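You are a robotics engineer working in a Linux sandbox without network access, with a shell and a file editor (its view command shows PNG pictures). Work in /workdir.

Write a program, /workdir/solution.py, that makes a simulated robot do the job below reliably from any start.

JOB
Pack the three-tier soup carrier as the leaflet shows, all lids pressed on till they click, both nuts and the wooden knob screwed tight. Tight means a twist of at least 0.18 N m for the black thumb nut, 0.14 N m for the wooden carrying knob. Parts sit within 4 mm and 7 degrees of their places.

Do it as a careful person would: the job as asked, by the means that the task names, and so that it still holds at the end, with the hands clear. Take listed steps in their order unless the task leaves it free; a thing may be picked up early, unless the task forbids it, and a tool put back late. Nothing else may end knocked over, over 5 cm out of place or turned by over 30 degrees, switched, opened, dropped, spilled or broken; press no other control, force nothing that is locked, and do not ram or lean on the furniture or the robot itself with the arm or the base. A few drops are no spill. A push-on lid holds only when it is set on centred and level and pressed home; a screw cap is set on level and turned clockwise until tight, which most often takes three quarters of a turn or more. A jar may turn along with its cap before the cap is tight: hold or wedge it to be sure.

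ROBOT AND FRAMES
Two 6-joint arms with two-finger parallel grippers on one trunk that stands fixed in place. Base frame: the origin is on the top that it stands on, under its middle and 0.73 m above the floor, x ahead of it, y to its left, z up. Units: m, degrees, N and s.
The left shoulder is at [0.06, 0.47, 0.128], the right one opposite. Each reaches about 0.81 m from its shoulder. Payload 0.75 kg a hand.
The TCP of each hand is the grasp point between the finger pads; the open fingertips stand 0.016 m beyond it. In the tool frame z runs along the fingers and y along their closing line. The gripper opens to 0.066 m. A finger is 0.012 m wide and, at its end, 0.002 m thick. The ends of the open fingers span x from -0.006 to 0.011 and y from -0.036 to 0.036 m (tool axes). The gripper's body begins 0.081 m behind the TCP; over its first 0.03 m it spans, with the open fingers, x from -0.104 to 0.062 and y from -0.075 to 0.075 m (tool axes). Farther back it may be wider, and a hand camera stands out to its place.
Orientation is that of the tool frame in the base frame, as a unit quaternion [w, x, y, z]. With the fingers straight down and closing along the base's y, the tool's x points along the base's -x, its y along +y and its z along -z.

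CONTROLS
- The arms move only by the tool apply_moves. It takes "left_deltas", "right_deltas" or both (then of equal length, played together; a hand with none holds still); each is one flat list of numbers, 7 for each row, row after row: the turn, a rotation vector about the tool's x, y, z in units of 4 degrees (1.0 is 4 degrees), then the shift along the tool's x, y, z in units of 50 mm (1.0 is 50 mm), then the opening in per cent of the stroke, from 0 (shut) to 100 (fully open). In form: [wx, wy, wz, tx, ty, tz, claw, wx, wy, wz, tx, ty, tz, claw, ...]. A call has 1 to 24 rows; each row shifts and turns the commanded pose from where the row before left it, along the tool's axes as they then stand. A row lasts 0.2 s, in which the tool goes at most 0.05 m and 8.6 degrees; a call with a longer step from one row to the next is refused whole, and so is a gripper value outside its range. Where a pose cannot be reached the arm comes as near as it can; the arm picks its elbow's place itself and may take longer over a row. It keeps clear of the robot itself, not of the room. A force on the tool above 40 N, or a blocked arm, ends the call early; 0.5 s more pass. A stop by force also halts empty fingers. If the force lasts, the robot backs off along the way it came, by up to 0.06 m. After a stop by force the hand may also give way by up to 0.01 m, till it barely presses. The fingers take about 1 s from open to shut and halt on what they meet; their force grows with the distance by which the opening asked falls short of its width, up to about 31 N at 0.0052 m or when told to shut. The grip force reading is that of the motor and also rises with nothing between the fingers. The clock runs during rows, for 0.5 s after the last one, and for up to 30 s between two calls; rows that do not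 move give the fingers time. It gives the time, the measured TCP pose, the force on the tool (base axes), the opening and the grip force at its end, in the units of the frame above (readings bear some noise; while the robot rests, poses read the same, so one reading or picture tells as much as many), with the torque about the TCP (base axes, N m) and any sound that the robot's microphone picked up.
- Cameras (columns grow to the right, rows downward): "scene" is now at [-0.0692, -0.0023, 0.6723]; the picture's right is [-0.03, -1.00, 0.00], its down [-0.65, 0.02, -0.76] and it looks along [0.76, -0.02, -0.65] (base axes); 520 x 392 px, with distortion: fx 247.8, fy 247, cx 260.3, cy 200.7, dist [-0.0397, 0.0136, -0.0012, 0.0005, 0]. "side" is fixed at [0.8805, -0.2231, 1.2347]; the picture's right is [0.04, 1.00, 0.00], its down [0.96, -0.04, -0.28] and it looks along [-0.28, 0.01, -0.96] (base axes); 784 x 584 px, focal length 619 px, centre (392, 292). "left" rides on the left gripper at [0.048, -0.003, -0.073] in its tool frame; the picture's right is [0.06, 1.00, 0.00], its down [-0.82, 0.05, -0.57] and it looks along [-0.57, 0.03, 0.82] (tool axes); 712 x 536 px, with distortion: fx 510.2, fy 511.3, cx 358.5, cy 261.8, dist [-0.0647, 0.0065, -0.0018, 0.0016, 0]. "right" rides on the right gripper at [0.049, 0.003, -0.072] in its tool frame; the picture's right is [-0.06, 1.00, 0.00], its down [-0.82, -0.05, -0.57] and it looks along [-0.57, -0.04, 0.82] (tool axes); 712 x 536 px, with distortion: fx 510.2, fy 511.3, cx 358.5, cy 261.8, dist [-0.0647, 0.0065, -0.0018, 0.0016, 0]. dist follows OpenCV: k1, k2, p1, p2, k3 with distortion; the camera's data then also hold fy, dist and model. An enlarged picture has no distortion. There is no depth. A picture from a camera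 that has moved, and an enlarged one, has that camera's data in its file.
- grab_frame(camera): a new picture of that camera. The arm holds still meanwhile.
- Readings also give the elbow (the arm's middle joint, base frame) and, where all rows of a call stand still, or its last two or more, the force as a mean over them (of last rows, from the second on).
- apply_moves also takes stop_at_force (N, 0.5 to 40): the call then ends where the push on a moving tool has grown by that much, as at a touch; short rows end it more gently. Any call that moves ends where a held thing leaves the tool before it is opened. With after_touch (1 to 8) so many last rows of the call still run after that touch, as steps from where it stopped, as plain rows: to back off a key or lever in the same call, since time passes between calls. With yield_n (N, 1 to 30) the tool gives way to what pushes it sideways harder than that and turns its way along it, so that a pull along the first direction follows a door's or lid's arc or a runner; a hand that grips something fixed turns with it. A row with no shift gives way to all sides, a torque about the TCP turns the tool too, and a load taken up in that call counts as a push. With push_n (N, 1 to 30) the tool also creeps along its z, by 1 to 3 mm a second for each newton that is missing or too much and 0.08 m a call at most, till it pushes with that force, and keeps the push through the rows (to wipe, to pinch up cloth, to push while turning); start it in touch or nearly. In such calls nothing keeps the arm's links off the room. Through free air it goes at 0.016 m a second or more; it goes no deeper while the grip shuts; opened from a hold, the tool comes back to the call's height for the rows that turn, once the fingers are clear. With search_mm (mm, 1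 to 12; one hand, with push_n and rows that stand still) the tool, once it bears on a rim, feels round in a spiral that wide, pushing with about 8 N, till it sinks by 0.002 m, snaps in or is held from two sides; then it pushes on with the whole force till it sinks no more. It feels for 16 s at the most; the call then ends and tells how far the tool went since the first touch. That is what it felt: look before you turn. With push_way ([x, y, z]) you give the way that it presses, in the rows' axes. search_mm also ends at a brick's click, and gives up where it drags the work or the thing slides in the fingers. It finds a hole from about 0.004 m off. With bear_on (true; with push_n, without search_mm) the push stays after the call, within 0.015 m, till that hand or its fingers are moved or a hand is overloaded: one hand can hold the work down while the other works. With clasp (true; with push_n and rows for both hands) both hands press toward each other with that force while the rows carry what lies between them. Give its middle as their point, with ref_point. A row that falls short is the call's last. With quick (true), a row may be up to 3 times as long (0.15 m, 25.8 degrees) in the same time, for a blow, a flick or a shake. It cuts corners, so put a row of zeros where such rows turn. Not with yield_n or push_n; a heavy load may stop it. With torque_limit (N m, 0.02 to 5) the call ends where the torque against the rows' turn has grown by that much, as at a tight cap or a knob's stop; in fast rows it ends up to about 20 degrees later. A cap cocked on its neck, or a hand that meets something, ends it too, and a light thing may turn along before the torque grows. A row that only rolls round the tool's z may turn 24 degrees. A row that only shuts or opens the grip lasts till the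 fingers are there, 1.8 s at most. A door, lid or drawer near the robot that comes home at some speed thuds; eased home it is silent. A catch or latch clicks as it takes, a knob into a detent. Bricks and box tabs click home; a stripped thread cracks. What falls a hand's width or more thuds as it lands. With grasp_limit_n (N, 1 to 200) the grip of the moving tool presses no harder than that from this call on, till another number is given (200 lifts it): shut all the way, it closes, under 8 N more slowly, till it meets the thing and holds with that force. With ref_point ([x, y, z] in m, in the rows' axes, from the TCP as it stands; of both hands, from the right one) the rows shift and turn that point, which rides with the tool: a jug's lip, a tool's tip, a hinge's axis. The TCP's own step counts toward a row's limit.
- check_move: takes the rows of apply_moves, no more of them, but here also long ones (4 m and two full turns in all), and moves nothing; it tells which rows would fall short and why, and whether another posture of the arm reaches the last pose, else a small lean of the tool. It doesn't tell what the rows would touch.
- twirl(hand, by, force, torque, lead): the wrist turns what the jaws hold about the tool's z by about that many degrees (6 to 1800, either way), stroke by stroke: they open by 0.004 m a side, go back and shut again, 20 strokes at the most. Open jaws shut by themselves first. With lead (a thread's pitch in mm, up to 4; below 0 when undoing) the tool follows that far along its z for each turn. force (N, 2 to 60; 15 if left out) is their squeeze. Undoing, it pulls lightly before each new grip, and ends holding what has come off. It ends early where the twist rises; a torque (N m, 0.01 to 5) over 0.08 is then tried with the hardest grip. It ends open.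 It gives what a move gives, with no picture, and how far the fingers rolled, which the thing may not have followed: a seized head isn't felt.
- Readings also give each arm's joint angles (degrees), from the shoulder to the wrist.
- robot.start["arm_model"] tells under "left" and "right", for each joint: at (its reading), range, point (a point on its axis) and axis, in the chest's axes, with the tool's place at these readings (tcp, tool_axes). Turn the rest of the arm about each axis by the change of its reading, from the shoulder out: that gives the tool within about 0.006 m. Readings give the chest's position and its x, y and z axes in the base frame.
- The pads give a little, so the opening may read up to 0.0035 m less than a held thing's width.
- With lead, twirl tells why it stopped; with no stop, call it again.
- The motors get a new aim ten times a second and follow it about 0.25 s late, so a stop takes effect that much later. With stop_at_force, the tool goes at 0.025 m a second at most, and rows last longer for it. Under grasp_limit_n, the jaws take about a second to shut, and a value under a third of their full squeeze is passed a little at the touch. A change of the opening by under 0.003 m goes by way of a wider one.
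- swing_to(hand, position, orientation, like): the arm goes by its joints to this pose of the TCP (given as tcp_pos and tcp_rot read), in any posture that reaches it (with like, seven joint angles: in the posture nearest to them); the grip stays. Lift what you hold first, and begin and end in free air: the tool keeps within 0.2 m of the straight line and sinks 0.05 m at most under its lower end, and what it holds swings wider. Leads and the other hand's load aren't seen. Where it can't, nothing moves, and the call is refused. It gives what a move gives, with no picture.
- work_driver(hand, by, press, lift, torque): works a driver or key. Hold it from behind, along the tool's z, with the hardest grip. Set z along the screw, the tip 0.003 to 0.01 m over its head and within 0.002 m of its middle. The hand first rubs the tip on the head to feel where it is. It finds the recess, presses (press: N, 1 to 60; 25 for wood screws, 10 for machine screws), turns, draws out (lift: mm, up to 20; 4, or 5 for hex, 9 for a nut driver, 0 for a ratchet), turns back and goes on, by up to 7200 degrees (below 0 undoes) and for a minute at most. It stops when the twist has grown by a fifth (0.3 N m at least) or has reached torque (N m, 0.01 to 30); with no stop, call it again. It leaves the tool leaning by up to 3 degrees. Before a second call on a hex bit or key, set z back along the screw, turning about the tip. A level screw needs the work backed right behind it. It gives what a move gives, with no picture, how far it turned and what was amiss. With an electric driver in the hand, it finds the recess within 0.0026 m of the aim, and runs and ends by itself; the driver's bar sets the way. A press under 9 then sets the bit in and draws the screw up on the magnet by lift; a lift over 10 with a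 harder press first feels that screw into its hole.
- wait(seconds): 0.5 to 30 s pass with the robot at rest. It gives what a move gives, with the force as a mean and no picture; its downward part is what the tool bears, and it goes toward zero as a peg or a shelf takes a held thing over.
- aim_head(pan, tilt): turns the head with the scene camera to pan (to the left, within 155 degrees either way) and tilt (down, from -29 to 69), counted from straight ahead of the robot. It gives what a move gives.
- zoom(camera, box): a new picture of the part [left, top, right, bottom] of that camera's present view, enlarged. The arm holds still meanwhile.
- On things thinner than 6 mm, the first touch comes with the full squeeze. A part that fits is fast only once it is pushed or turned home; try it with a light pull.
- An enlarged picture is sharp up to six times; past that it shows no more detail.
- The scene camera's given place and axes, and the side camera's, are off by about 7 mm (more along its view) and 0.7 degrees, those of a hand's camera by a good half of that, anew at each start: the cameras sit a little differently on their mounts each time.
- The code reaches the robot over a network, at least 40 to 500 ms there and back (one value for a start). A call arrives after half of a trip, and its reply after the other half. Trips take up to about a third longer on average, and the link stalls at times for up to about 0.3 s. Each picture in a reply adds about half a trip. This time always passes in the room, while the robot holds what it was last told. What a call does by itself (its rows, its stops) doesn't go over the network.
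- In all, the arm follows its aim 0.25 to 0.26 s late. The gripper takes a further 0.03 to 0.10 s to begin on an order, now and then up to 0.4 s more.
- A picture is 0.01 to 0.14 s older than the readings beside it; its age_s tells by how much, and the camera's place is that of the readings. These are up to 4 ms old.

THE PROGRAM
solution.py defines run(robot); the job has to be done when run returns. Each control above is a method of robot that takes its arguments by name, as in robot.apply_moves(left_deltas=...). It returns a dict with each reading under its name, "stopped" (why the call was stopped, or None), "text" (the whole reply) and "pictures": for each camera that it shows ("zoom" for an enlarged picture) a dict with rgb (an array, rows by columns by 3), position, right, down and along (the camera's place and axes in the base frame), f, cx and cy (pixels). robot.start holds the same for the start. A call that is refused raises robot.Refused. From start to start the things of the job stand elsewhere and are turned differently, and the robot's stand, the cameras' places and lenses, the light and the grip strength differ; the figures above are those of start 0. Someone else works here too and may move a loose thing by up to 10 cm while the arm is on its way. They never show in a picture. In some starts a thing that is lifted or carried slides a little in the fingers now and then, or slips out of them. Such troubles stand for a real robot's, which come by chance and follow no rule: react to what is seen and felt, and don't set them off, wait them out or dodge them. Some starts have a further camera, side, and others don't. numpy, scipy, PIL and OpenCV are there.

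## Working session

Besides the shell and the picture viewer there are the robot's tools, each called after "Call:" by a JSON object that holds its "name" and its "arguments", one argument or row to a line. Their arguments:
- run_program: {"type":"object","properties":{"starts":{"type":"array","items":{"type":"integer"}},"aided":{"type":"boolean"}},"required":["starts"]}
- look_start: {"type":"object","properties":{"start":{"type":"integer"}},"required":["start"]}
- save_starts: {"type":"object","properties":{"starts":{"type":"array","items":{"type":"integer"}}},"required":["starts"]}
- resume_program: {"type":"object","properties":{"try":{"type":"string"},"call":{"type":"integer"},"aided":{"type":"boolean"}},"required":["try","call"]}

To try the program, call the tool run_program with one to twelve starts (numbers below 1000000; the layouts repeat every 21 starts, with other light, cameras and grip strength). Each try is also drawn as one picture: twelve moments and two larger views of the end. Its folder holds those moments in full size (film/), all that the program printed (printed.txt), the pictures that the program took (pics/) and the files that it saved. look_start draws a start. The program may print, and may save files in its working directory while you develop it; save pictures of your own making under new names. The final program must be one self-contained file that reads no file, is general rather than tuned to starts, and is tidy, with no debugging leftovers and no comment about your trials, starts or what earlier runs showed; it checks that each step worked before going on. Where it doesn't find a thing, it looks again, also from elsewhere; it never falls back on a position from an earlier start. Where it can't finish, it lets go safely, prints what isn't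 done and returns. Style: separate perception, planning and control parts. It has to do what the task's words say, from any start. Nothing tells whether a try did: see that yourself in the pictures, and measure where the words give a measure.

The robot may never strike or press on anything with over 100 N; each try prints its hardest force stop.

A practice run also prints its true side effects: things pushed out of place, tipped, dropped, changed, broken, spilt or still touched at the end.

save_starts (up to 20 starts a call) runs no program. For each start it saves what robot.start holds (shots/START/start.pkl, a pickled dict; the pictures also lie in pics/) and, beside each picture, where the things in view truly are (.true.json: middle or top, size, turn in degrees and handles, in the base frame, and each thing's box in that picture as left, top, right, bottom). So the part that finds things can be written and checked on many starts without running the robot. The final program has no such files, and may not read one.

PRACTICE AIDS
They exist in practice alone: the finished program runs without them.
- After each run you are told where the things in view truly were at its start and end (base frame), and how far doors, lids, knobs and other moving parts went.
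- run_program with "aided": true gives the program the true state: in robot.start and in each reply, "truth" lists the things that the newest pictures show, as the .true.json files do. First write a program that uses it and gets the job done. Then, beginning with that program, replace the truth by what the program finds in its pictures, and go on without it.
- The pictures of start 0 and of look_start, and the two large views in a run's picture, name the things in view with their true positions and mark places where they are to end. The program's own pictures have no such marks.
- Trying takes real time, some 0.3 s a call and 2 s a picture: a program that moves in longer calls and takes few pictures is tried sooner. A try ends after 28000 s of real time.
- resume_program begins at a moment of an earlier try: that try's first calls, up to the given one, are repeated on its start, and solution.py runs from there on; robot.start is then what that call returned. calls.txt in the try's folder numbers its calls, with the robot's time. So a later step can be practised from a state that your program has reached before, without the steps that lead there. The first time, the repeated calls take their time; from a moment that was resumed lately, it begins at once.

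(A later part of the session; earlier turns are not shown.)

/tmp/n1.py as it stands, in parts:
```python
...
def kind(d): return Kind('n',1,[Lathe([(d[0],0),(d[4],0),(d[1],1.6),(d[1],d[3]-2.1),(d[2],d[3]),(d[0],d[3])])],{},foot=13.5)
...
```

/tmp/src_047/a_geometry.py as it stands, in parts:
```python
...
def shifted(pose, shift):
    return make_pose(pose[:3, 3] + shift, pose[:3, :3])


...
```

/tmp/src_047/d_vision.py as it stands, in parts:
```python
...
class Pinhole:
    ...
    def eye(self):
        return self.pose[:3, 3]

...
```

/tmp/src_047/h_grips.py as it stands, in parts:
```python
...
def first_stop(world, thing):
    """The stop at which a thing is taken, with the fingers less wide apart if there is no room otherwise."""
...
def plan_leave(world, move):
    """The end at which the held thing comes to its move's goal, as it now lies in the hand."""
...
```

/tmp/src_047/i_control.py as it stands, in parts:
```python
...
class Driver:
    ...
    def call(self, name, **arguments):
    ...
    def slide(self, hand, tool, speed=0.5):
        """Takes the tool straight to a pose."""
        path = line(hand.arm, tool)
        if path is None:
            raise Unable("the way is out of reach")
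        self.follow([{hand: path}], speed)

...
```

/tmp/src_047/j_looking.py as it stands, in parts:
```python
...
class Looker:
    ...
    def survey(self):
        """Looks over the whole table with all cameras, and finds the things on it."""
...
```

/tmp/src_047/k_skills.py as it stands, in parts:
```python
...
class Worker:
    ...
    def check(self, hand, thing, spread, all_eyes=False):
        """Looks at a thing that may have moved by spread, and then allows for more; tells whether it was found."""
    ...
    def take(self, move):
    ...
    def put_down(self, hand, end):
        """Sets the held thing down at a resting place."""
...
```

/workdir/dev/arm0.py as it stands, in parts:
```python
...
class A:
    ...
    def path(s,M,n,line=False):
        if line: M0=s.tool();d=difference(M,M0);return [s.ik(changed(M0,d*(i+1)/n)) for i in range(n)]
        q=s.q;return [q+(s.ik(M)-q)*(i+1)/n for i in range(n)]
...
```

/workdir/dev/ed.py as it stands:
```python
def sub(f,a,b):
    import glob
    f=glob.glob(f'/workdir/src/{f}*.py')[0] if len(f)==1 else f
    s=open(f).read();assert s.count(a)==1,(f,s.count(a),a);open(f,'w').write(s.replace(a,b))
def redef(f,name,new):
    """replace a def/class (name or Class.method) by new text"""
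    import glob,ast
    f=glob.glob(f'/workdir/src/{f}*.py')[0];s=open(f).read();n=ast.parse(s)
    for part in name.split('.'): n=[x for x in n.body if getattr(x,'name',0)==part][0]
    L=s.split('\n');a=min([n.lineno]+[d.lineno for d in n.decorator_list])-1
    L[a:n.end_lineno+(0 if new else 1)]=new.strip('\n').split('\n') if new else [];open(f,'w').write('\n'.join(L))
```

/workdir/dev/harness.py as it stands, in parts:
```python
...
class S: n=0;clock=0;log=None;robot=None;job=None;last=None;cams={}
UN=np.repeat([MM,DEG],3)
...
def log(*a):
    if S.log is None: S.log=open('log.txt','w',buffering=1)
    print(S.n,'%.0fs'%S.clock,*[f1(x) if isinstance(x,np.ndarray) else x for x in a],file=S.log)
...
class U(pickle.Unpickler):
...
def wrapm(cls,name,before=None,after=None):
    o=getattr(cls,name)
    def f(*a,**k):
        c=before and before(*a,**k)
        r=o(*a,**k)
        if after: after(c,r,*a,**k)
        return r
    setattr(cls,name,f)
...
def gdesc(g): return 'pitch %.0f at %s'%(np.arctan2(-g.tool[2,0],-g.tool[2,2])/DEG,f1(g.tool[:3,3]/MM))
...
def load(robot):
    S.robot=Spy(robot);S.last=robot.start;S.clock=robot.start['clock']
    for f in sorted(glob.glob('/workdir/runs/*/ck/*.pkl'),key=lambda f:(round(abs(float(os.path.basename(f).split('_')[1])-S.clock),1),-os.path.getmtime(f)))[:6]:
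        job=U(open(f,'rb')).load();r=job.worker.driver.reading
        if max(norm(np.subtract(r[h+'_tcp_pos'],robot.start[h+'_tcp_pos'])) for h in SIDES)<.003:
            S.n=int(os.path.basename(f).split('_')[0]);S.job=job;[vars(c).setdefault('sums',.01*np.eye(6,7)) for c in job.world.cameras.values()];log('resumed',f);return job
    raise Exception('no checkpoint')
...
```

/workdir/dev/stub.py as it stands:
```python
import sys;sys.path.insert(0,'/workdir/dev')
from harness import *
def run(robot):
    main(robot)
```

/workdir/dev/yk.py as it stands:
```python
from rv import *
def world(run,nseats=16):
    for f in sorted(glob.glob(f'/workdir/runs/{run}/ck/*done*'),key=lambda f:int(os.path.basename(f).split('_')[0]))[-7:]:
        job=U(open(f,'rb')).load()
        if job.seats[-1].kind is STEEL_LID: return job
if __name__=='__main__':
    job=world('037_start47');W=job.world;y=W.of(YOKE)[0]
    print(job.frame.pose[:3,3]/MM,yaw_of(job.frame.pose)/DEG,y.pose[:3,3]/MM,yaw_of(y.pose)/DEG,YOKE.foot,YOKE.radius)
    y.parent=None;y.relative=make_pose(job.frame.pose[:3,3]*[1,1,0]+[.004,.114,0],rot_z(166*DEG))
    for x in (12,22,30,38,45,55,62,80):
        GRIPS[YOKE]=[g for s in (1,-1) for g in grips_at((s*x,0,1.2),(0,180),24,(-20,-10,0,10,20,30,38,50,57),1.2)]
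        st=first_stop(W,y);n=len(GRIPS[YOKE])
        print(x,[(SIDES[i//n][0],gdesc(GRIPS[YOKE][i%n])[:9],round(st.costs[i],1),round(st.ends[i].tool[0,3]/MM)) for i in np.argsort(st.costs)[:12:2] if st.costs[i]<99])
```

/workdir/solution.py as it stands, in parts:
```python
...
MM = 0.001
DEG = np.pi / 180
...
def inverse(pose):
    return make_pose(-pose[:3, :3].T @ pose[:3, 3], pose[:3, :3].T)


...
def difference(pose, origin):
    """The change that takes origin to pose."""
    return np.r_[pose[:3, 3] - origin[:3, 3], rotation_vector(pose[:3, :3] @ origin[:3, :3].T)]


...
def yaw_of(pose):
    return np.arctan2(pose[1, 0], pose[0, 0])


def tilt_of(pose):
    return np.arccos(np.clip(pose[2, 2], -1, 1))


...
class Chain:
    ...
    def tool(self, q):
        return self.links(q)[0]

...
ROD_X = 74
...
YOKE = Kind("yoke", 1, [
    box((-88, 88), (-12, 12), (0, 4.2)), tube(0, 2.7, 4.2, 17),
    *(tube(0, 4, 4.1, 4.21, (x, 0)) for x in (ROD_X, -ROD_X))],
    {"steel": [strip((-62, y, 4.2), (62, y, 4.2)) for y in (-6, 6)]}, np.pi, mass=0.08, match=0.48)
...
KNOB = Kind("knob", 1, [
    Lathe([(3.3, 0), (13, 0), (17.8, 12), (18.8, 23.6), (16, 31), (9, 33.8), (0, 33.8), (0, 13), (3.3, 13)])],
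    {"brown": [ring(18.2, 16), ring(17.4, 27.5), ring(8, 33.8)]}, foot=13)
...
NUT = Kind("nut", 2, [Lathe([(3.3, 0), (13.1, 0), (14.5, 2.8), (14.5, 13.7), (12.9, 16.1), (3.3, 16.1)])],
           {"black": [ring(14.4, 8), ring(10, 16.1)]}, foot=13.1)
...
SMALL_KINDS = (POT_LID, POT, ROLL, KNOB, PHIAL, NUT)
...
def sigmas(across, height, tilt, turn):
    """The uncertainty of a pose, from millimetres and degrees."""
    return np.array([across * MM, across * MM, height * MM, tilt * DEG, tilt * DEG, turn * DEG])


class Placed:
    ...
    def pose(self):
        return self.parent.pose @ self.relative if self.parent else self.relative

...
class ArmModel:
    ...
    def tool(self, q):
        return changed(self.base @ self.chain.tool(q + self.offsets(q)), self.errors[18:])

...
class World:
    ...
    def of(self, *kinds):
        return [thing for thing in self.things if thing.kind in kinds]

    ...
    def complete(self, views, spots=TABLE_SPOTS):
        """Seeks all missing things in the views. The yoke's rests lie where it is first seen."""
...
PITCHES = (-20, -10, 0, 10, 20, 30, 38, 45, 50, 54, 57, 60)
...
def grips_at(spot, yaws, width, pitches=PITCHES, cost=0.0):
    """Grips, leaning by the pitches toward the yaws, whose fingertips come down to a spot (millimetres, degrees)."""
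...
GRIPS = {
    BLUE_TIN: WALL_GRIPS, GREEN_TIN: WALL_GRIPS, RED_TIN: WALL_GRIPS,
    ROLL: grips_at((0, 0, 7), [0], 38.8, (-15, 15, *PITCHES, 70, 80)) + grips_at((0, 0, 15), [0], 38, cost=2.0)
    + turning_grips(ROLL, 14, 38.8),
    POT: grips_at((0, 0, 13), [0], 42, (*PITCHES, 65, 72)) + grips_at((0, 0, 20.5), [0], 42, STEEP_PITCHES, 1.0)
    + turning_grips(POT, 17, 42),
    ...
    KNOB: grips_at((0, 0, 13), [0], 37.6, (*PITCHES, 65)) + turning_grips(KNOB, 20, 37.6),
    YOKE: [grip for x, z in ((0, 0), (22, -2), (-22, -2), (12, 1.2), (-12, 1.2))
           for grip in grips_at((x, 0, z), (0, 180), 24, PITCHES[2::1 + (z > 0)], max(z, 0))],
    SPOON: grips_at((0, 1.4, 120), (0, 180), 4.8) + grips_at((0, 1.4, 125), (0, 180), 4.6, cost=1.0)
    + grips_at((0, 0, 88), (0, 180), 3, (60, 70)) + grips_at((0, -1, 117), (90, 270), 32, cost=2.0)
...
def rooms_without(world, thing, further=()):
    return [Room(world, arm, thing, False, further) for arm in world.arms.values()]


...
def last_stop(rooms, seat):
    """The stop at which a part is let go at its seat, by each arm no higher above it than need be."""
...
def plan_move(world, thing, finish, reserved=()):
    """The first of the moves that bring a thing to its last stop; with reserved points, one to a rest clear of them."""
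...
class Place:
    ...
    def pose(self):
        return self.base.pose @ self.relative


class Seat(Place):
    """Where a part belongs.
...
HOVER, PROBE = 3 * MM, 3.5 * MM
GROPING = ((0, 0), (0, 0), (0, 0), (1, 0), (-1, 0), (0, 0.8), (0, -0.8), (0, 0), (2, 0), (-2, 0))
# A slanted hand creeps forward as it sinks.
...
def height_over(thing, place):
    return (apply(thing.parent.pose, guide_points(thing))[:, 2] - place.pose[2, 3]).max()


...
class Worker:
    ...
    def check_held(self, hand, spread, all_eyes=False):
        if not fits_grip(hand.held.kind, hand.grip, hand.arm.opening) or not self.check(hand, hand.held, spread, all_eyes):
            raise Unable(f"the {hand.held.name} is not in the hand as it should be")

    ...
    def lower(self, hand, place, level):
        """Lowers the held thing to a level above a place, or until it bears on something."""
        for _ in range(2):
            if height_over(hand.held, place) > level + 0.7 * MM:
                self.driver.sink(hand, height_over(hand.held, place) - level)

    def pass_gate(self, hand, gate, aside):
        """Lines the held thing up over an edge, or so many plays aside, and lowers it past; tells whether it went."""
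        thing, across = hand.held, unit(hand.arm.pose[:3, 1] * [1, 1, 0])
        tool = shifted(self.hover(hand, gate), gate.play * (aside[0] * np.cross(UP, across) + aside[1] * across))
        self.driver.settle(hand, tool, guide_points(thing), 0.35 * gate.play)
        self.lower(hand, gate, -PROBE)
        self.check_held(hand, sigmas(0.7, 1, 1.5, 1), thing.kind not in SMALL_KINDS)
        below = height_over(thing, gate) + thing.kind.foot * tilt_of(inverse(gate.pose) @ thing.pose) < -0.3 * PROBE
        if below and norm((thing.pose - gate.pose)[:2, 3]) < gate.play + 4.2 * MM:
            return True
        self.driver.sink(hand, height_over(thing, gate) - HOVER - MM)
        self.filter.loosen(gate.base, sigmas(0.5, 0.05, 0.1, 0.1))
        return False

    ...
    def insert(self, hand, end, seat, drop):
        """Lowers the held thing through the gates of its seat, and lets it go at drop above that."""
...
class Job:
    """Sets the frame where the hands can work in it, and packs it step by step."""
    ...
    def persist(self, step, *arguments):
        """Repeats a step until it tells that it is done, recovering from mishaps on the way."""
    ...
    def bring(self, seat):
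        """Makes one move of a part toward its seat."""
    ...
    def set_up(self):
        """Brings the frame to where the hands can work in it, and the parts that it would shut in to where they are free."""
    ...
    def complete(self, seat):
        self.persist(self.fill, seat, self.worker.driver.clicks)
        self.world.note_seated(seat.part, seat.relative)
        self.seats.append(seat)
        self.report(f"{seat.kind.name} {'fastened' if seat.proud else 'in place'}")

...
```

```bash
cd /workdir; cat > /tmp/e.py <<'E'
import sys;sys.path.insert(0,'/workdir/dev')
from ed import *
sub('h','''    YOKE: [grip for x, z in ((0, 0), (22, -2), (-22, -2), (12, 1.2), (-12, 1.2))
           for grip in grips_at((x, 0, z), (0, 180), 24, PITCHES[2::1 + (z > 0)], max(z, 0))],
''','''    YOKE: [grip for x, z in ((0, 0), (22, -2), (-22, -2)) for grip in grips_at((x, 0, z), [0], 24, PITCHES[2:])]
    + [grip for x in np.outer((1, -1), (12, 23, 34, 46, 60)).flat
       for grip in grips_at((x, 0, 1.2), [0], 24, (*PITCHES[2:9], 57), 1.1 + abs(x / 25) ** 3)],
''')
sub('k','''    def pass_gate(self, hand, gate, aside):''','''    def probe(self, hand, gate, depth):
        """Lowers the held thing to a depth below a gate; returns how deep it is then seen to be."""
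        thing = hand.held
        self.lower(hand, gate, -depth)
        self.check_held(hand, sigmas(0.7, 1, 1.5, 1), thing.kind not in SMALL_KINDS)
        return -height_over(thing, gate) - thing.kind.foot * tilt_of(inverse(gate.pose) @ thing.pose)

    def pass_gate(self, hand, gate, aside):''')
sub('k','''        self.lower(hand, gate, -PROBE)
        self.check_held(hand, sigmas(0.7, 1, 1.5, 1), thing.kind not in SMALL_KINDS)
        below = height_over(thing, gate) + thing.kind.foot * tilt_of(inverse(gate.pose) @ thing.pose) < -0.3 * PROBE
        if below and norm''','''        depth, needed = self.probe(hand, gate, PROBE), STUD_TIP if thing.kind in (NUT, KNOB) else 0.3 * PROBE
        if 0.3 * PROBE < depth < needed:
            depth = self.probe(hand, gate, 2 * PROBE)
        if depth > needed and norm''')
sub('k','''GROPING = ''','''# A nut or the knob that is no deeper on its stud than this is caught on the tip, and may fall when it is let go.
STUD_TIP = 2.8 * MM
GROPING = ''')
E
python /tmp/e.py
cat > dev/yokeexp.py <<'E'
"""short try: off-centre yoke grips, slanted nut insertions"""
from harness import *
T0=time.time();LIMIT=16*60
wrapm(Worker,'probe',None,lambda c,r,s,h,g,d:log('  probe %.1f -> %.1f'%(d/MM,r/MM)))
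wrapm(Worker,'check_held',None,lambda c,r,s,h,*a:h.held.kind is YOKE and log('  inhand',difference(h.held.relative,inverse(h.grip.tool))/UN))
def run_(job):
    W=job.world;w=job.worker;S.most=99;S.nomark=True
    job.persist(job.find_things)
    os.makedirs('/tmp/roles',exist_ok=True)
    for role in range(9):
        try: os.mkdir(f'/tmp/roles/{role}');break
        except OSError: pass
    role=ROLE(job,role)
    job.set_up();log('ROLE',role,time.time()-T0)
    y=W.of(YOKE)[0];full=list(GRIPS[YOKE]);rng=np.random.default_rng(role)
    for x in {0:(46,60,34),1:(34,46,60),2:(),3:()}[role%4]:
        if time.time()-T0>LIMIT-100: break
        GRIPS[YOKE]=full;y.grips_tried=[];y.home=None
        job.persist(job.set_aside,y)
        GRIPS[YOKE]=[g for s in (1,-1) for g in grips_at((s*x,0,1.2),[0],24,(20,30,38,45),2)];y.grips_tried=[]
        job.complete(Seat(YOKE,job.frame,(0,0,171),16,1.3))
    if not y.seated: job.complete(Seat(YOKE,job.frame,(0,0,171),16,1.3))
    GRIPS[NUT]=[g._replace(cost=g.cost+6*(g.tool[2,2]<-np.cos(52*DEG))) for g in GRIPS[NUT]]
    seats=[Seat(NUT,job.frame,(x,0,175.2),12,1.2,proud=5.5) for x in (ROD_X,-ROD_X)];nut=None
    while time.time()-T0<LIMIT:
        seats.reverse();seat=seats[0];seat.part=nut
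        job.persist(lambda:job.bring(seat) or True);nut=seat.part;nut.grips_tried=[]
        log('NUT',(nut.pose-seat.pose)[:3,3]/MM)
ROLE=lambda job,role:role
Job.run=run_
E
rm -rf /tmp/roles; sed 's/from harness import/from yokeexp import/' dev/stub.py > solution.py; cat solution.py
cat > dev/yk2.py <<'E'
from yk import *
import yokeexp
for run in ('037_start47','041_start71','041_start70','041_start72','041_start74','041_start75'):
    job=world(run);W=job.world;y=W.of(YOKE)[0];t0=time.time()
    seat=Seat(YOKE,job.frame,(0,0,171),16,1.3);fin=last_stop(rooms_without(W,y),seat)
    m=plan_move(W,y,fin);print(run,job.frame.pose[:2,3]/MM,gdesc(m.grip),'%.1f'%m.cost,m.last,'%.1fs'%(time.time()-t0))
    m=plan_move(W,y,fin,job.plan.reserved);print('   rest',m.goal[:3,3]/MM,'%.0f'%(yaw_of(m.goal)/DEG),'%.1f'%m.cost,'%.1fs'%(time.time()-t0))
E
timeout 100 ./py dev/yk2.py
```

```text
import sys;sys.path.insert(0,'/workdir/dev')
from yokeexp import *
def run(robot):
    main(robot)
037_start47 [383.0 -35.2] pitch 30 at [-24.3 0.0 16.0] 2.9 True 0.4s
   rest [368.7 283.6   9.0] 60 9.3 3.1s
041_start71 [397.8 -86.2] pitch 38 at [-25.3 0.0 15.9] 3.4 True 0.6s
   rest [471.3 268.7   9.0] 60 9.9 3.9s
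041_start70 [404.6 -87.8] pitch 45 at [-26.2 0.0 15.5] 3.9 True 0.5s
   rest [412.7 238.8   9.0] 60 9.8 4.0s
041_start72 [419.8 -45.4] pitch 30 at [-24.3 0.0 16.0] 2.9 True 0.3s
   rest [427.3 283.6   9.0] 60 9.1 3.0s
041_start74 [420.1 -10.9] pitch 30 at [-24.3 0.0 16.0] 3.0 True 0.4s
   rest [427.3 328.4   9.0] 60 9.5 3.1s
041_start75 [426.2 -94.5] pitch 45 at [-26.2 0.0 15.5] 3.5 True 0.5s
   rest [412.7 313.4   9.0] 60 9.8 3.6s
```

Call:
{"name": "run_program", "arguments": {
  "starts": [152,155,71,72]
}}

```text
start 152: the program ran to its end; ended at 310 s after 163 calls; force stops 0; side effects: none; picture: runs/048_start152/film.png
truly, at the start (base frame, m): carrier frame middle [0.472, -0.006, 0.093], turned 88.0 degrees; blue tin middle [0.35, -0.396, 0.034], turned -92.0 degrees; green tin middle [0.557, -0.438, 0.034], turned -9.0 degrees; red soup tin middle [0.383, 0.415, 0.034], turned -174.0 degrees; mini roll middle [0.626, -0.308, 0.024], turned 174.0 degrees; mini roll middle [0.416, -0.214, 0.024], turned -81.0 degrees; mini roll middle [0.186, -0.228, 0.015], turned 136.0 degrees; mini roll middle [0.335, -0.068, 0.015], turned 92.0 degrees; chutney pot middle [0.534, -0.227, 0.024], turned 170.0 degrees; oil phial middle [0.335, 0.02, 0.019], turned -87.0 degrees; chutney pot middle [0.619, -0.015, 0.015], turned 167.0 degrees; oil phial middle [0.404, 0.208, 0.028], turned 32.0 degrees; carrier yoke middle [0.415, 0.155, 0.026], turned 180.0 degrees; carrier spoon middle [0.492, 0.23, 0.083], turned 90.0 degrees; chutney lid middle [0.636, -0.086, 0.008], turned -161.0 degrees; chutney lid middle [0.559, -0.143, 0.017], turned -100.0 degrees
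truly, at the end (base frame, m): carrier frame middle [0.381, -0.035, 0.093], turned 143.0 degrees; blue tin middle [0.35, -0.396, 0.034], turned -93.0 degrees; green tin middle [0.557, -0.438, 0.034], turned -9.0 degrees; red soup tin middle [0.383, 0.415, 0.034], turned -174.0 degrees; mini roll middle [0.626, -0.308, 0.024], turned 174.0 degrees; mini roll middle [0.416, -0.214, 0.024], turned -81.0 degrees; mini roll middle [0.186, -0.228, 0.015], turned 136.0 degrees; mini roll middle [0.337, -0.182, 0.024], turned 46.0 degrees; chutney pot middle [0.534, -0.227, 0.024], turned 170.0 degrees; oil phial middle [0.468, -0.301, 0.028], turned -117.0 degrees; chutney pot middle [0.619, -0.015, 0.015], turned 167.0 degrees; oil phial middle [0.404, 0.208, 0.028], turned 32.0 degrees; carrier yoke middle [0.415, 0.155, 0.026], turned 180.0 degrees; carrier spoon middle [0.492, 0.23, 0.083], turned 90.0 degrees; chutney lid middle [0.636, -0.086, 0.008], turned -161.0 degrees; chutney lid middle [0.559, -0.143, 0.017], turned -100.0 degrees

    raise Unable(f"no hand can place the {thing.name}")
g_paths.Unable: no hand can place the yoke

start 155: the program ran to its end; ended at 492 s after 266 calls; force stops 0; side effects: none; picture: runs/048_start155/film.png
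truly, at the start (base frame, m): carrier frame middle [0.51, -0.05, 0.093], turned 90.0 degrees; blue tin middle [0.405, -0.498, 0.034], turned 87.0 degrees; green tin middle [0.63, -0.427, 0.034], turned 17.0 degrees; red soup tin middle [0.394, 0.317, 0.034], turned 75.0 degrees; mini roll middle [0.452, -0.366, 0.024], turned -123.0 degrees; mini roll middle [0.402, -0.205, 0.024], turned 90.0 degrees; mini roll middle [0.247, -0.339, 0.015], turned -119.0 degrees; mini roll middle [0.66, -0.082, 0.015], turned -49.0 degrees; chutney pot middle [0.379, -0.127, 0.015], turned 41.0 degrees; oil phial middle [0.693, 0.211, 0.028], turned 171.0 degrees; chutney pot middle [0.594, -0.24, 0.024], turned -128.0 degrees; oil phial middle [0.719, 0.249, 0.01], turned -95.0 degrees; carrier yoke middle [0.475, 0.105, 0.026], turned 157.0 degrees; carrier spoon middle [0.542, 0.18, 0.083], turned 90.0 degrees; chutney lid middle [0.491, -0.21, 0.017], turned -2.0 degrees; chutney lid middle [0.655, -0.157, 0.013], turned -177.0 degrees
truly, at the end (base frame, m): carrier frame middle [0.396, -0.084, 0.093], turned 145.0 degrees; blue tin middle [0.405, -0.498, 0.034], turned 87.0 degrees; green tin middle [0.63, -0.427, 0.034], turned 17.0 degrees; red soup tin middle [0.394, 0.317, 0.034], turned 75.0 degrees; mini roll middle [0.452, -0.366, 0.024], turned -123.0 degrees; mini roll middle [0.402, -0.205, 0.024], turned 90.0 degrees; mini roll middle [0.247, -0.339, 0.015], turned -119.0 degrees; mini roll middle [0.66, -0.082, 0.015], turned -49.0 degrees; chutney pot middle [0.399, -0.292, 0.024], turned 26.0 degrees; oil phial middle [0.693, 0.211, 0.028], turned 171.0 degrees; chutney pot middle [0.594, -0.24, 0.024], turned -128.0 degrees; oil phial middle [0.719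, 0.249, 0.01], turned -95.0 degrees; carrier yoke middle [0.397, -0.084, 0.179], turned 145.0 degrees; carrier spoon middle [0.542, 0.18, 0.083], turned 90.0 degrees; chutney lid middle [0.491, -0.21, 0.017], turned -2.0 degrees; chutney lid middle [0.655, -0.157, 0.013], turned -177.0 degrees
finished

start 71: the program ran to its end; ended at 647 s after 445 calls; force stops 0; side effects: none; picture: runs/048_start71/film.png
truly, at the start (base frame, m): carrier frame middle [0.51, -0.05, 0.093], turned 90.0 degrees; blue tin middle [0.405, -0.498, 0.034], turned 87.0 degrees; green tin middle [0.63, -0.427, 0.034], turned 17.0 degrees; red soup tin middle [0.394, 0.317, 0.034], turned 75.0 degrees; mini roll middle [0.452, -0.366, 0.024], turned -123.0 degrees; mini roll middle [0.402, -0.205, 0.024], turned 90.0 degrees; mini roll middle [0.247, -0.339, 0.015], turned -119.0 degrees; mini roll middle [0.66, -0.082, 0.015], turned -49.0 degrees; chutney pot middle [0.379, -0.127, 0.015], turned 41.0 degrees; oil phial middle [0.693, 0.211, 0.028], turned 171.0 degrees; chutney pot middle [0.594, -0.24, 0.024], turned -128.0 degrees; oil phial middle [0.719, 0.249, 0.01], turned -95.0 degrees; carrier yoke middle [0.475, 0.105, 0.026], turned 157.0 degrees; carrier spoon middle [0.542, 0.18, 0.083], turned 90.0 degrees; chutney lid middle [0.491, -0.21, 0.017], turned -2.0 degrees; chutney lid middle [0.655, -0.157, 0.013], turned -177.0 degrees
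truly, at the end (base frame, m): carrier frame middle [0.398, -0.083, 0.093], turned 145.0 degrees; blue tin middle [0.405, -0.498, 0.034], turned 87.0 degrees; green tin middle [0.63, -0.427, 0.034], turned 17.0 degrees; red soup tin middle [0.394, 0.317, 0.034], turned 75.0 degrees; mini roll middle [0.452, -0.366, 0.024], turned -123.0 degrees; mini roll middle [0.402, -0.205, 0.024], turned 90.0 degrees; mini roll middle [0.247, -0.339, 0.015], turned -119.0 degrees; mini roll middle [0.66, -0.082, 0.015], turned -49.0 degrees; chutney pot middle [0.397, -0.296, 0.024], turned 25.0 degrees; oil phial middle [0.693, 0.211, 0.028], turned 171.0 degrees; chutney pot middle [0.594, -0.24, 0.024], turned -128.0 degrees; oil phial middle [0.719, 0.249, 0.01], turned -95.0 degrees; carrier yoke middle [0.398, -0.083, 0.179], turned 144.0 degrees; carrier spoon middle [0.542, 0.18, 0.083], turned 90.0 degrees; chutney lid middle [0.491, -0.21, 0.017], turned -2.0 degrees; chutney lid middle [0.655, -0.157, 0.013], turned -177.0 degrees
finished

start 72: the program ran to its end; ended at 317 s after 149 calls; force stops 0; side effects: none; picture: runs/048_start72/film.png
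truly, at the start (base frame, m): carrier frame middle [0.52, 0.012, 0.093], turned 90.0 degrees; blue tin middle [0.348, -0.362, 0.032], turned 156.0 degrees; green tin middle [0.655, -0.427, 0.034], turned -178.0 degrees; red soup tin middle [0.377, 0.387, 0.034], turned 83.0 degrees; mini roll middle [0.402, -0.221, 0.024], turned 90.0 degrees; mini roll middle [0.383, -0.026, 0.015], turned 169.0 degrees; mini roll middle [0.476, -0.237, 0.024], turned 95.0 degrees; mini roll middle [0.679, -0.036, 0.015], turned -129.0 degrees; chutney pot middle [0.507, -0.437, 0.024], turned 49.0 degrees; oil phial middle [0.686, 0.033, 0.019], turned 146.0 degrees; chutney pot middle [0.549, -0.179, 0.024], turned -65.0 degrees; oil phial middle [0.505, 0.218, 0.028], turned 95.0 degrees; carrier yoke middle [0.465, 0.155, 0.026], turned -180.0 degrees; carrier spoon middle [0.541, 0.23, 0.083], turned 90.0 degrees; chutney lid middle [0.702, -0.287, 0.015], turned 165.0 degrees; chutney lid middle [0.482, -0.136, 0.017], turned -176.0 degrees
truly, at the end (base frame, m): carrier frame middle [0.421, -0.034, 0.093], turned 146.0 degrees; blue tin middle [0.348, -0.362, 0.032], turned 156.0 degrees; green tin middle [0.655, -0.427, 0.034], turned -178.0 degrees; red soup tin middle [0.377, 0.387, 0.034], turned 83.0 degrees; mini roll middle [0.402, -0.221, 0.024], turned 90.0 degrees; mini roll middle [0.545, -0.325, 0.024], turned 139.0 degrees; mini roll middle [0.476, -0.237, 0.024], turned 95.0 degrees; mini roll middle [0.679, -0.036, 0.015], turned -129.0 degrees; chutney pot middle [0.507, -0.437, 0.024], turned 49.0 degrees; oil phial middle [0.686, 0.033, 0.019], turned 146.0 degrees; chutney pot middle [0.549, -0.179, 0.024], turned -65.0 degrees; oil phial middle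 [0.505, 0.218, 0.028], turned 95.0 degrees; carrier yoke middle [0.465, 0.155, 0.026], turned -180.0 degrees; carrier spoon middle [0.541, 0.23, 0.083], turned 90.0 degrees; chutney lid middle [0.702, -0.287, 0.015], turned 165.0 degrees; chutney lid middle [0.482, -0.136, 0.017], turned -176.0 degrees

    raise Unable(f"no hand can place the {thing.name}")
g_paths.Unable: no hand can place the yoke
```

```bash
cd /workdir; for s in 155 71; do echo == $s; sed -n '/ROLE/,$p' runs/048_start$s/log.txt | grep -v " see \|settle\|sink\|fingers" | cut -c1-150; done; grep -h ROLE runs/048*/log.txt
```

```text
== 155
102 276s ROLE 2 693.6363363265991
102 276s MOVE yoke left pitch 38 at [-25.3 0.0 15.9] cost 0.7/3.3 [476.5 98.9 18.4] tilt 0 -> [395.6 -88.1 171.1] SEAT
114 295s   inhand [-1.4 -0.0 -1.0 -0.8 -0.2 -0.3]
118 300s   inhand [-1.4 0.1 -2.0 -0.2 -0.2 -0.6]
122 302s   inhand [-1.2 0.1 -1.8 -0.2 -0.3 -0.6]
127 304s   inhand [-1.4 0.1 -1.6 -0.5 -0.1 -0.4]
127 304s   probe 3.5 -> 6.1
127 304s   gate True [0.2 -0.7 -7.1 1.3 0.1 -0.0]
129 306s     letgo [-0.2 -1.0 0.5] tilt 0
136 313s SEAT yoke False [-1.2 -4.3 1.8 0.2 -0.8 -1.7]
136 313s SEAT yoke True [-1.2 -4.3 1.8 0.2 -0.8 -1.7]
136 313s 313 s: yoke in place
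136 313s MOVE nut left pitch 54 at [-5.3 0.0 20.6] cost 0.7/4.0 [520.9 366.2 9.0] tilt 0 -> [456.4 -130.2 180.8] SEAT
163 351s   probe 3.5 -> 5.4
163 351s   gate True [0.3 -0.8 -5.5 -0.2 -0.2 0.0]
165 353s     letgo [0.8 -1.1 1.0] tilt 1
172 360s NUT [0.9 -1.2 6.5]
172 360s MOVE nut right pitch 54 at [-5.3 0.0 20.6] cost 0.5/3.5 [457.4 -131.2 181.9] tilt 0 -> [334.6 -46.1 180.9] SEAT
186 386s UNABLE the carrier is not where it was ['persist', '<lambda>', 'bring', 'insert']
186 386s 386 s: the carrier is not where it was
193 403s     letgo [0.3 -2.1 0.6] tilt 0
200 411s UNABLE the frame is not where it was ['put_down', 'leave', 'inspect', 'check_standing']
200 411s 411 s: the frame is not where it was
203 411s MOVE nut right pitch 57 at [-5.6 0.0 20.2] cost 1.1/4.3 [530.7 -315.5 9.1] tilt 0 -> [336.9 -45.6 181.0] SEAT
225 445s   probe 3.5 -> 3.9
225 445s   gate True [0.2 -0.1 -4.0 -0.1 0.3 -0.0]
227 446s     letgo [0.0 0.3 1.4] tilt 0
234 454s NUT [-0.2 0.1 6.7]
234 454s MOVE nut right pitch 54 at [-5.3 0.0 20.6] cost 0.5/3.5 [336.7 -45.2 182.0] tilt 0 -> [456.9 -131.9 180.8] SEAT
254 477s   probe 3.5 -> 2.6
257 478s   probe 7.0 -> 5.5
257 478s   gate True [0.5 -0.2 -5.6 0.2 0.0 -0.0]
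259 480s     letgo [0.6 0.1 0.9] tilt 0
265 488s NUT [0.4 -0.2 6.6]
266 492s FINISHED
== 71
104 278s ROLE 3 687.7538411617279
104 278s MOVE yoke left pitch 38 at [-25.3 0.0 15.9] cost 0.7/3.3 [478.8 102.5 18.5] tilt 1 -> [398.1 -84.0 171.1] SEAT
115 296s   inhand [-0.5 0.1 0.3 -1.2 -0.3 0.3]
119 301s   inhand [-0.8 0.1 -1.1 -0.7 -0.2 0.0]
123 303s   inhand [-0.9 0.2 -1.2 -0.8 -0.2 0.0]
140 315s   inhand [-1.1 0.1 -0.8 -1.0 -0.1 0.3]
140 315s   probe 3.5 -> 5.1
140 315s   gate True [0.5 -0.3 -5.7 0.7 0.0 -0.2]
141 316s     letgo [0.6 -1.1 0.9] tilt 0
148 322s SEAT yoke False [-1.0 -4.9 2.2 0.0 -0.9 -1.8]
148 322s SEAT yoke True [-1.0 -4.9 2.2 0.0 -0.9 -1.8]
148 322s 322 s: yoke in place
148 322s MOVE nut left pitch 54 at [-5.3 0.0 20.6] cost 0.8/4.1 [523.3 369.8 9.0] tilt 0 -> [458.6 -126.6 180.8] SEAT
171 357s   probe 3.5 -> 2.7
174 359s   probe 7.0 -> 5.0
174 359s   gate True [1.0 -1.2 -5.0 -0.2 -0.2 0.0]
176 361s     letgo [1.3 -1.4 1.5] tilt 0
182 368s NUT [1.2 -1.0 6.7]
182 368s MOVE nut right pitch 54 at [-5.3 0.0 20.6] cost 0.5/3.6 [459.9 -127.4 182.0] tilt 0 -> [337.5 -41.4 180.8] SEAT
205 399s   probe 3.5 -> 0.3
206 400s   gate False [0.2 -0.7 4.3 0.8 -0.2 -0.0]
215 405s   probe 3.5 -> 3.5
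215 405s   gate True [0.9 0.0 -3.6 -0.2 0.3 -0.0]
217 406s     letgo [1.0 0.3 1.2] tilt 1
224 414s NUT [0.6 0.5 6.6]
224 414s MOVE nut right pitch 54 at [-5.3 0.0 20.6] cost 0.5/3.5 [340.4 -39.7 182.2] tilt 1 -> [460.7 -125.6 180.4] SEAT
243 436s   probe 3.5 -> -0.2
244 437s   gate False [0.2 -0.4 3.8 0.5 -0.7 -0.0]
251 440s   probe 3.5 -> -0.2
252 441s   gate False [-0.1 -0.1 4.1 0.8 -0.2 -0.0]
265 454s   probe 3.5 -> -0.4
266 456s   gate False [-0.1 -0.3 4.1 0.6 -0.2 -0.0]
273 458s   probe 3.5 -> 0.4
274 459s   gate False [-1.2 -2.2 3.7 0.3 0.1 -0.0]
282 463s   probe 3.5 -> -0.4
283 464s   gate False [-0.4 1.1 4.0 0.6 -0.2 -0.0]
291 468s   probe 3.5 -> -0.8
292 469s   gate False [-1.1 -0.2 4.0 0.8 -0.1 -0.0]
300 473s   probe 3.5 -> -0.7
301 474s   gate False [1.1 -0.3 4.0 1.1 0.1 -0.0]
310 478s   probe 3.5 -> -0.5
311 479s   gate False [0.2 -0.5 4.2 0.6 -0.5 -0.0]
318 482s   probe 3.5 -> -0.9
319 483s   gate False [0.2 -2.3 4.1 1.1 0.1 -0.0]
329 488s   probe 3.5 -> -0.6
330 490s   gate False [-0.1 2.3 3.8 0.8 -0.1 -0.0]
330 490s UNABLE the nut does not go in ['<lambda>', 'bring', 'insert', 'grope']
330 490s 490 s: the nut does not go in
337 509s     letgo [1.3 -0.5 0.5] tilt 1
347 516s MOVE nut right pitch 57 at [-5.6 0.0 20.2] cost 1.1/4.3 [530.9 -313.4 9.0] tilt 1 -> [460.3 -128.0 180.3] SEAT
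361 544s UNABLE the carrier is not where it was ['persist', '<lambda>', 'bring', 'insert']
361 544s 544 s: the carrier is not where it was
368 562s     letgo [0.1 -0.3 0.4] tilt 0
375 570s UNABLE the frame is not where it was ['put_down', 'leave', 'inspect', 'check_standing']
375 570s 570 s: the frame is not where it was
378 570s MOVE nut right pitch 57 at [-5.6 0.0 20.2] cost 1.2/4.9 [530.3 -313.3 9.1] tilt 1 -> [460.4 -127.5 180.4] SEAT
402 605s   probe 3.5 -> 0.6
403 606s   gate False [0.3 -0.6 3.0 0.3 -0.3 -0.0]
408 608s   probe 3.5 -> 0.6
409 609s   gate False [0.2 -0.8 3.4 0.6 -0.3 -0.0]
423 623s   probe 3.5 -> 0.2
424 624s   gate False [-0.1 -1.2 3.4 0.4 -0.4 -0.0]
434 629s   probe 3.5 -> 2.9
434 629s   gate True [-0.7 -1.4 -3.0 -0.2 0.7 -0.0]
436 631s     letgo [-0.2 -1.7 1.5] tilt 1
444 644s NUT [-0.5 -1.4 7.1]
445 647s FINISHED
119 285s ROLE 0 417.3202557563782
102 276s ROLE 2 693.6363363265991
104 278s ROLE 3 687.7538411617279
105 290s ROLE 1 678.0815155506134
```

```bash
cd /workdir; cat > dev/yokeexp.py <<'E'
"""short try: off-centre yoke grips"""
from harness import *
T0=time.time();LIMIT=7*60
wrapm(Worker,'check',None,lambda c,r,s,h,t,*a:h.held and log('  inhand',r,difference(h.grip.tool@t.relative,np.eye(4))/UN))
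def one(job,x,pitches,dry=False):
    W=job.world;w=job.worker;y=W.of(YOKE)[0]
    GRIPS[YOKE]=[g for s in (1,-1) for g in grips_at((s*x,0,1.2),[0],24,pitches,2)];y.grips_tried=[]
    m=plan_move(W,y,first_stop(W,y))
    if dry: return print(x,gdesc(m.grip),m.take.cost,m.last)
    h=w.take(m)
    w.driver.slide(h,shifted(h.arm.pose,[0,0,.12]),1.0)
    w.driver.call('wait',seconds=15)
    w.check(h,y,sigmas(1,1,2,2),True)
    w.put_down(h,plan_leave(W,m))
    return True
def run_(job):
    S.most=3;S.nomark=True
    job.worker.looker.survey()
    os.makedirs('/tmp/roles',exist_ok=True)
    for role in range(9):
        try: os.mkdir(f'/tmp/roles/{role}');break
        except OSError: pass
    log('ROLE',role,time.time()-T0)
    for i,(x,p) in enumerate({0:((34,(30,38)),(46,(30,38)),(60,(20,30)),(60,(45,))),1:((46,(10,20)),(60,(10,20)),(46,(45,50)))}[role%2]):
        if time.time()-T0<LIMIT or i<2: job.persist(one,job,x,p)
Job.run=run_
E
cat > dev/yk2.py <<'E'
from yk import *
import yokeexp
for run in ('037_start47','041_start72'):
    job=U(open(glob.glob(f'/workdir/runs/{run}/ck/*surveyed*')[0],'rb')).load()
    for x,p in ((34,(30,38)),(46,(30,38)),(60,(20,30)),(60,(45,)),(46,(10,20)),(60,(10,20)),(46,(45,50))):
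        try: yokeexp.one(job,x,p,True)
        except Unable as e: print(x,p,e)
E
rm -rf /tmp/roles; timeout 100 ./py dev/yk2.py
```

```text
34 pitch 30 at [31.7 0.0 19.2] 0.6319081895758093 True
46 pitch 30 at [43.7 0.0 19.2] 1.4350985665231422 True
60 pitch 20 at [-60.9 0.0 18.9] 0.6042168377403452 True
60 pitch 45 at [55.8 0.0 18.7] 0.8143420154465916 True
46 pitch 10 at [-45.4 0.0 18.1] 1.3592540496662369 True
60 pitch 20 at [-60.9 0.0 18.9] 0.6042168377403452 True
46 pitch 45 at [41.8 0.0 18.7] 2.4402565206095623 True
34 pitch 30 at [31.7 0.0 19.2] 0.6060772396021138 True
46 pitch 30 at [43.7 0.0 19.2] 1.4124468108722332 True
60 pitch 20 at [-60.9 0.0 18.9] 0.5607467213078408 True
60 pitch 45 at [55.8 0.0 18.7] 0.7840040374985344 True
46 pitch 10 at [-45.4 0.0 18.1] 1.3432698396957095 True
60 pitch 20 at [-60.9 0.0 18.9] 0.5607467213078408 True
46 pitch 45 at [41.8 0.0 18.7] 1.6562757476225372 True
```

Call:
{"name": "run_program", "arguments": {
  "starts": [152,47]
}}

```text
start 152: the program ran to its end; ended at 294 s after 132 calls; force stops 0; side effects: none; picture: runs/049_start152/film.png
truly, at the start (base frame, m): carrier frame middle [0.472, -0.006, 0.093], turned 88.0 degrees; blue tin middle [0.35, -0.396, 0.034], turned -92.0 degrees; green tin middle [0.557, -0.438, 0.034], turned -9.0 degrees; red soup tin middle [0.383, 0.415, 0.034], turned -174.0 degrees; mini roll middle [0.626, -0.308, 0.024], turned 174.0 degrees; mini roll middle [0.416, -0.214, 0.024], turned -81.0 degrees; mini roll middle [0.186, -0.228, 0.015], turned 136.0 degrees; mini roll middle [0.335, -0.068, 0.015], turned 92.0 degrees; chutney pot middle [0.534, -0.227, 0.024], turned 170.0 degrees; oil phial middle [0.335, 0.02, 0.019], turned -87.0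 degrees; chutney pot middle [0.619, -0.015, 0.015], turned 167.0 degrees; oil phial middle [0.404, 0.208, 0.028], turned 32.0 degrees; carrier yoke middle [0.415, 0.155, 0.026], turned 180.0 degrees; carrier spoon middle [0.492, 0.23, 0.083], turned 90.0 degrees; chutney lid middle [0.636, -0.086, 0.008], turned -161.0 degrees; chutney lid middle [0.559, -0.143, 0.017], turned -100.0 degrees
truly, at the end (base frame, m): carrier frame middle [0.472, -0.006, 0.093], turned 88.0 degrees; blue tin middle [0.35, -0.396, 0.034], turned -92.0 degrees; green tin middle [0.557, -0.438, 0.034], turned -9.0 degrees; red soup tin middle [0.383, 0.415, 0.034], turned -174.0 degrees; mini roll middle [0.626, -0.308, 0.024], turned 174.0 degrees; mini roll middle [0.416, -0.214, 0.024], turned -81.0 degrees; mini roll middle [0.186, -0.228, 0.015], turned 136.0 degrees; mini roll middle [0.335, -0.068, 0.015], turned 92.0 degrees; chutney pot middle [0.534, -0.227, 0.024], turned 170.0 degrees; oil phial middle [0.335, 0.02, 0.019], turned -87.0 degrees; chutney pot middle [0.619, -0.015, 0.015], turned 167.0 degrees; oil phial middle [0.404, 0.208, 0.028], turned 32.0 degrees; carrier yoke middle [0.417, 0.155, 0.026], turned 180.0 degrees; carrier spoon middle [0.492, 0.23, 0.083], turned 90.0 degrees; chutney lid middle [0.636, -0.086, 0.008], turned -161.0 degrees; chutney lid middle [0.559, -0.143, 0.017], turned -100.0 degrees
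finished

start 47: the program ran to its end; ended at 328 s after 130 calls; force stops 0; side effects: none; picture: runs/049_start47/film.png
truly, at the start (base frame, m): carrier frame middle [0.472, -0.006, 0.093], turned 88.0 degrees; blue tin middle [0.35, -0.396, 0.034], turned -92.0 degrees; green tin middle [0.557, -0.438, 0.034], turned -9.0 degrees; red soup tin middle [0.383, 0.415, 0.034], turned -174.0 degrees; mini roll middle [0.626, -0.308, 0.024], turned 174.0 degrees; mini roll middle [0.416, -0.214, 0.024], turned -81.0 degrees; mini roll middle [0.186, -0.228, 0.015], turned 136.0 degrees; mini roll middle [0.335, -0.068, 0.015], turned 92.0 degrees; chutney pot middle [0.534, -0.227, 0.024], turned 170.0 degrees; oil phial middle [0.335, 0.02, 0.019], turned -87.0 degrees; chutney pot middle [0.619, -0.015, 0.015], turned 167.0 degrees; oil phial middle [0.404, 0.208, 0.028], turned 32.0 degrees; carrier yoke middle [0.415, 0.155, 0.026], turned 180.0 degrees; carrier spoon middle [0.492, 0.23, 0.083], turned 90.0 degrees; chutney lid middle [0.636, -0.086, 0.008], turned -161.0 degrees; chutney lid middle [0.559, -0.143, 0.017], turned -100.0 degrees
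truly, at the end (base frame, m): carrier frame middle [0.472, -0.006, 0.093], turned 88.0 degrees; blue tin middle [0.35, -0.396, 0.034], turned -92.0 degrees; green tin middle [0.557, -0.438, 0.034], turned -9.0 degrees; red soup tin middle [0.383, 0.415, 0.034], turned -174.0 degrees; mini roll middle [0.626, -0.308, 0.024], turned 174.0 degrees; mini roll middle [0.416, -0.214, 0.024], turned -81.0 degrees; mini roll middle [0.186, -0.228, 0.015], turned 136.0 degrees; mini roll middle [0.335, -0.068, 0.015], turned 92.0 degrees; chutney pot middle [0.534, -0.227, 0.024], turned 170.0 degrees; oil phial middle [0.335, 0.02, 0.019], turned -87.0 degrees; chutney pot middle [0.619, -0.015, 0.015], turned 167.0 degrees; oil phial middle [0.404, 0.208, 0.028], turned 32.0 degrees; carrier yoke middle [0.417, 0.155, 0.026], turned 179.0 degrees; carrier spoon middle [0.492, 0.23, 0.083], turned 90.0 degrees; chutney lid middle [0.636, -0.086, 0.008], turned -161.0 degrees; chutney lid middle [0.559, -0.143, 0.017], turned -100.0 degrees
finished
```

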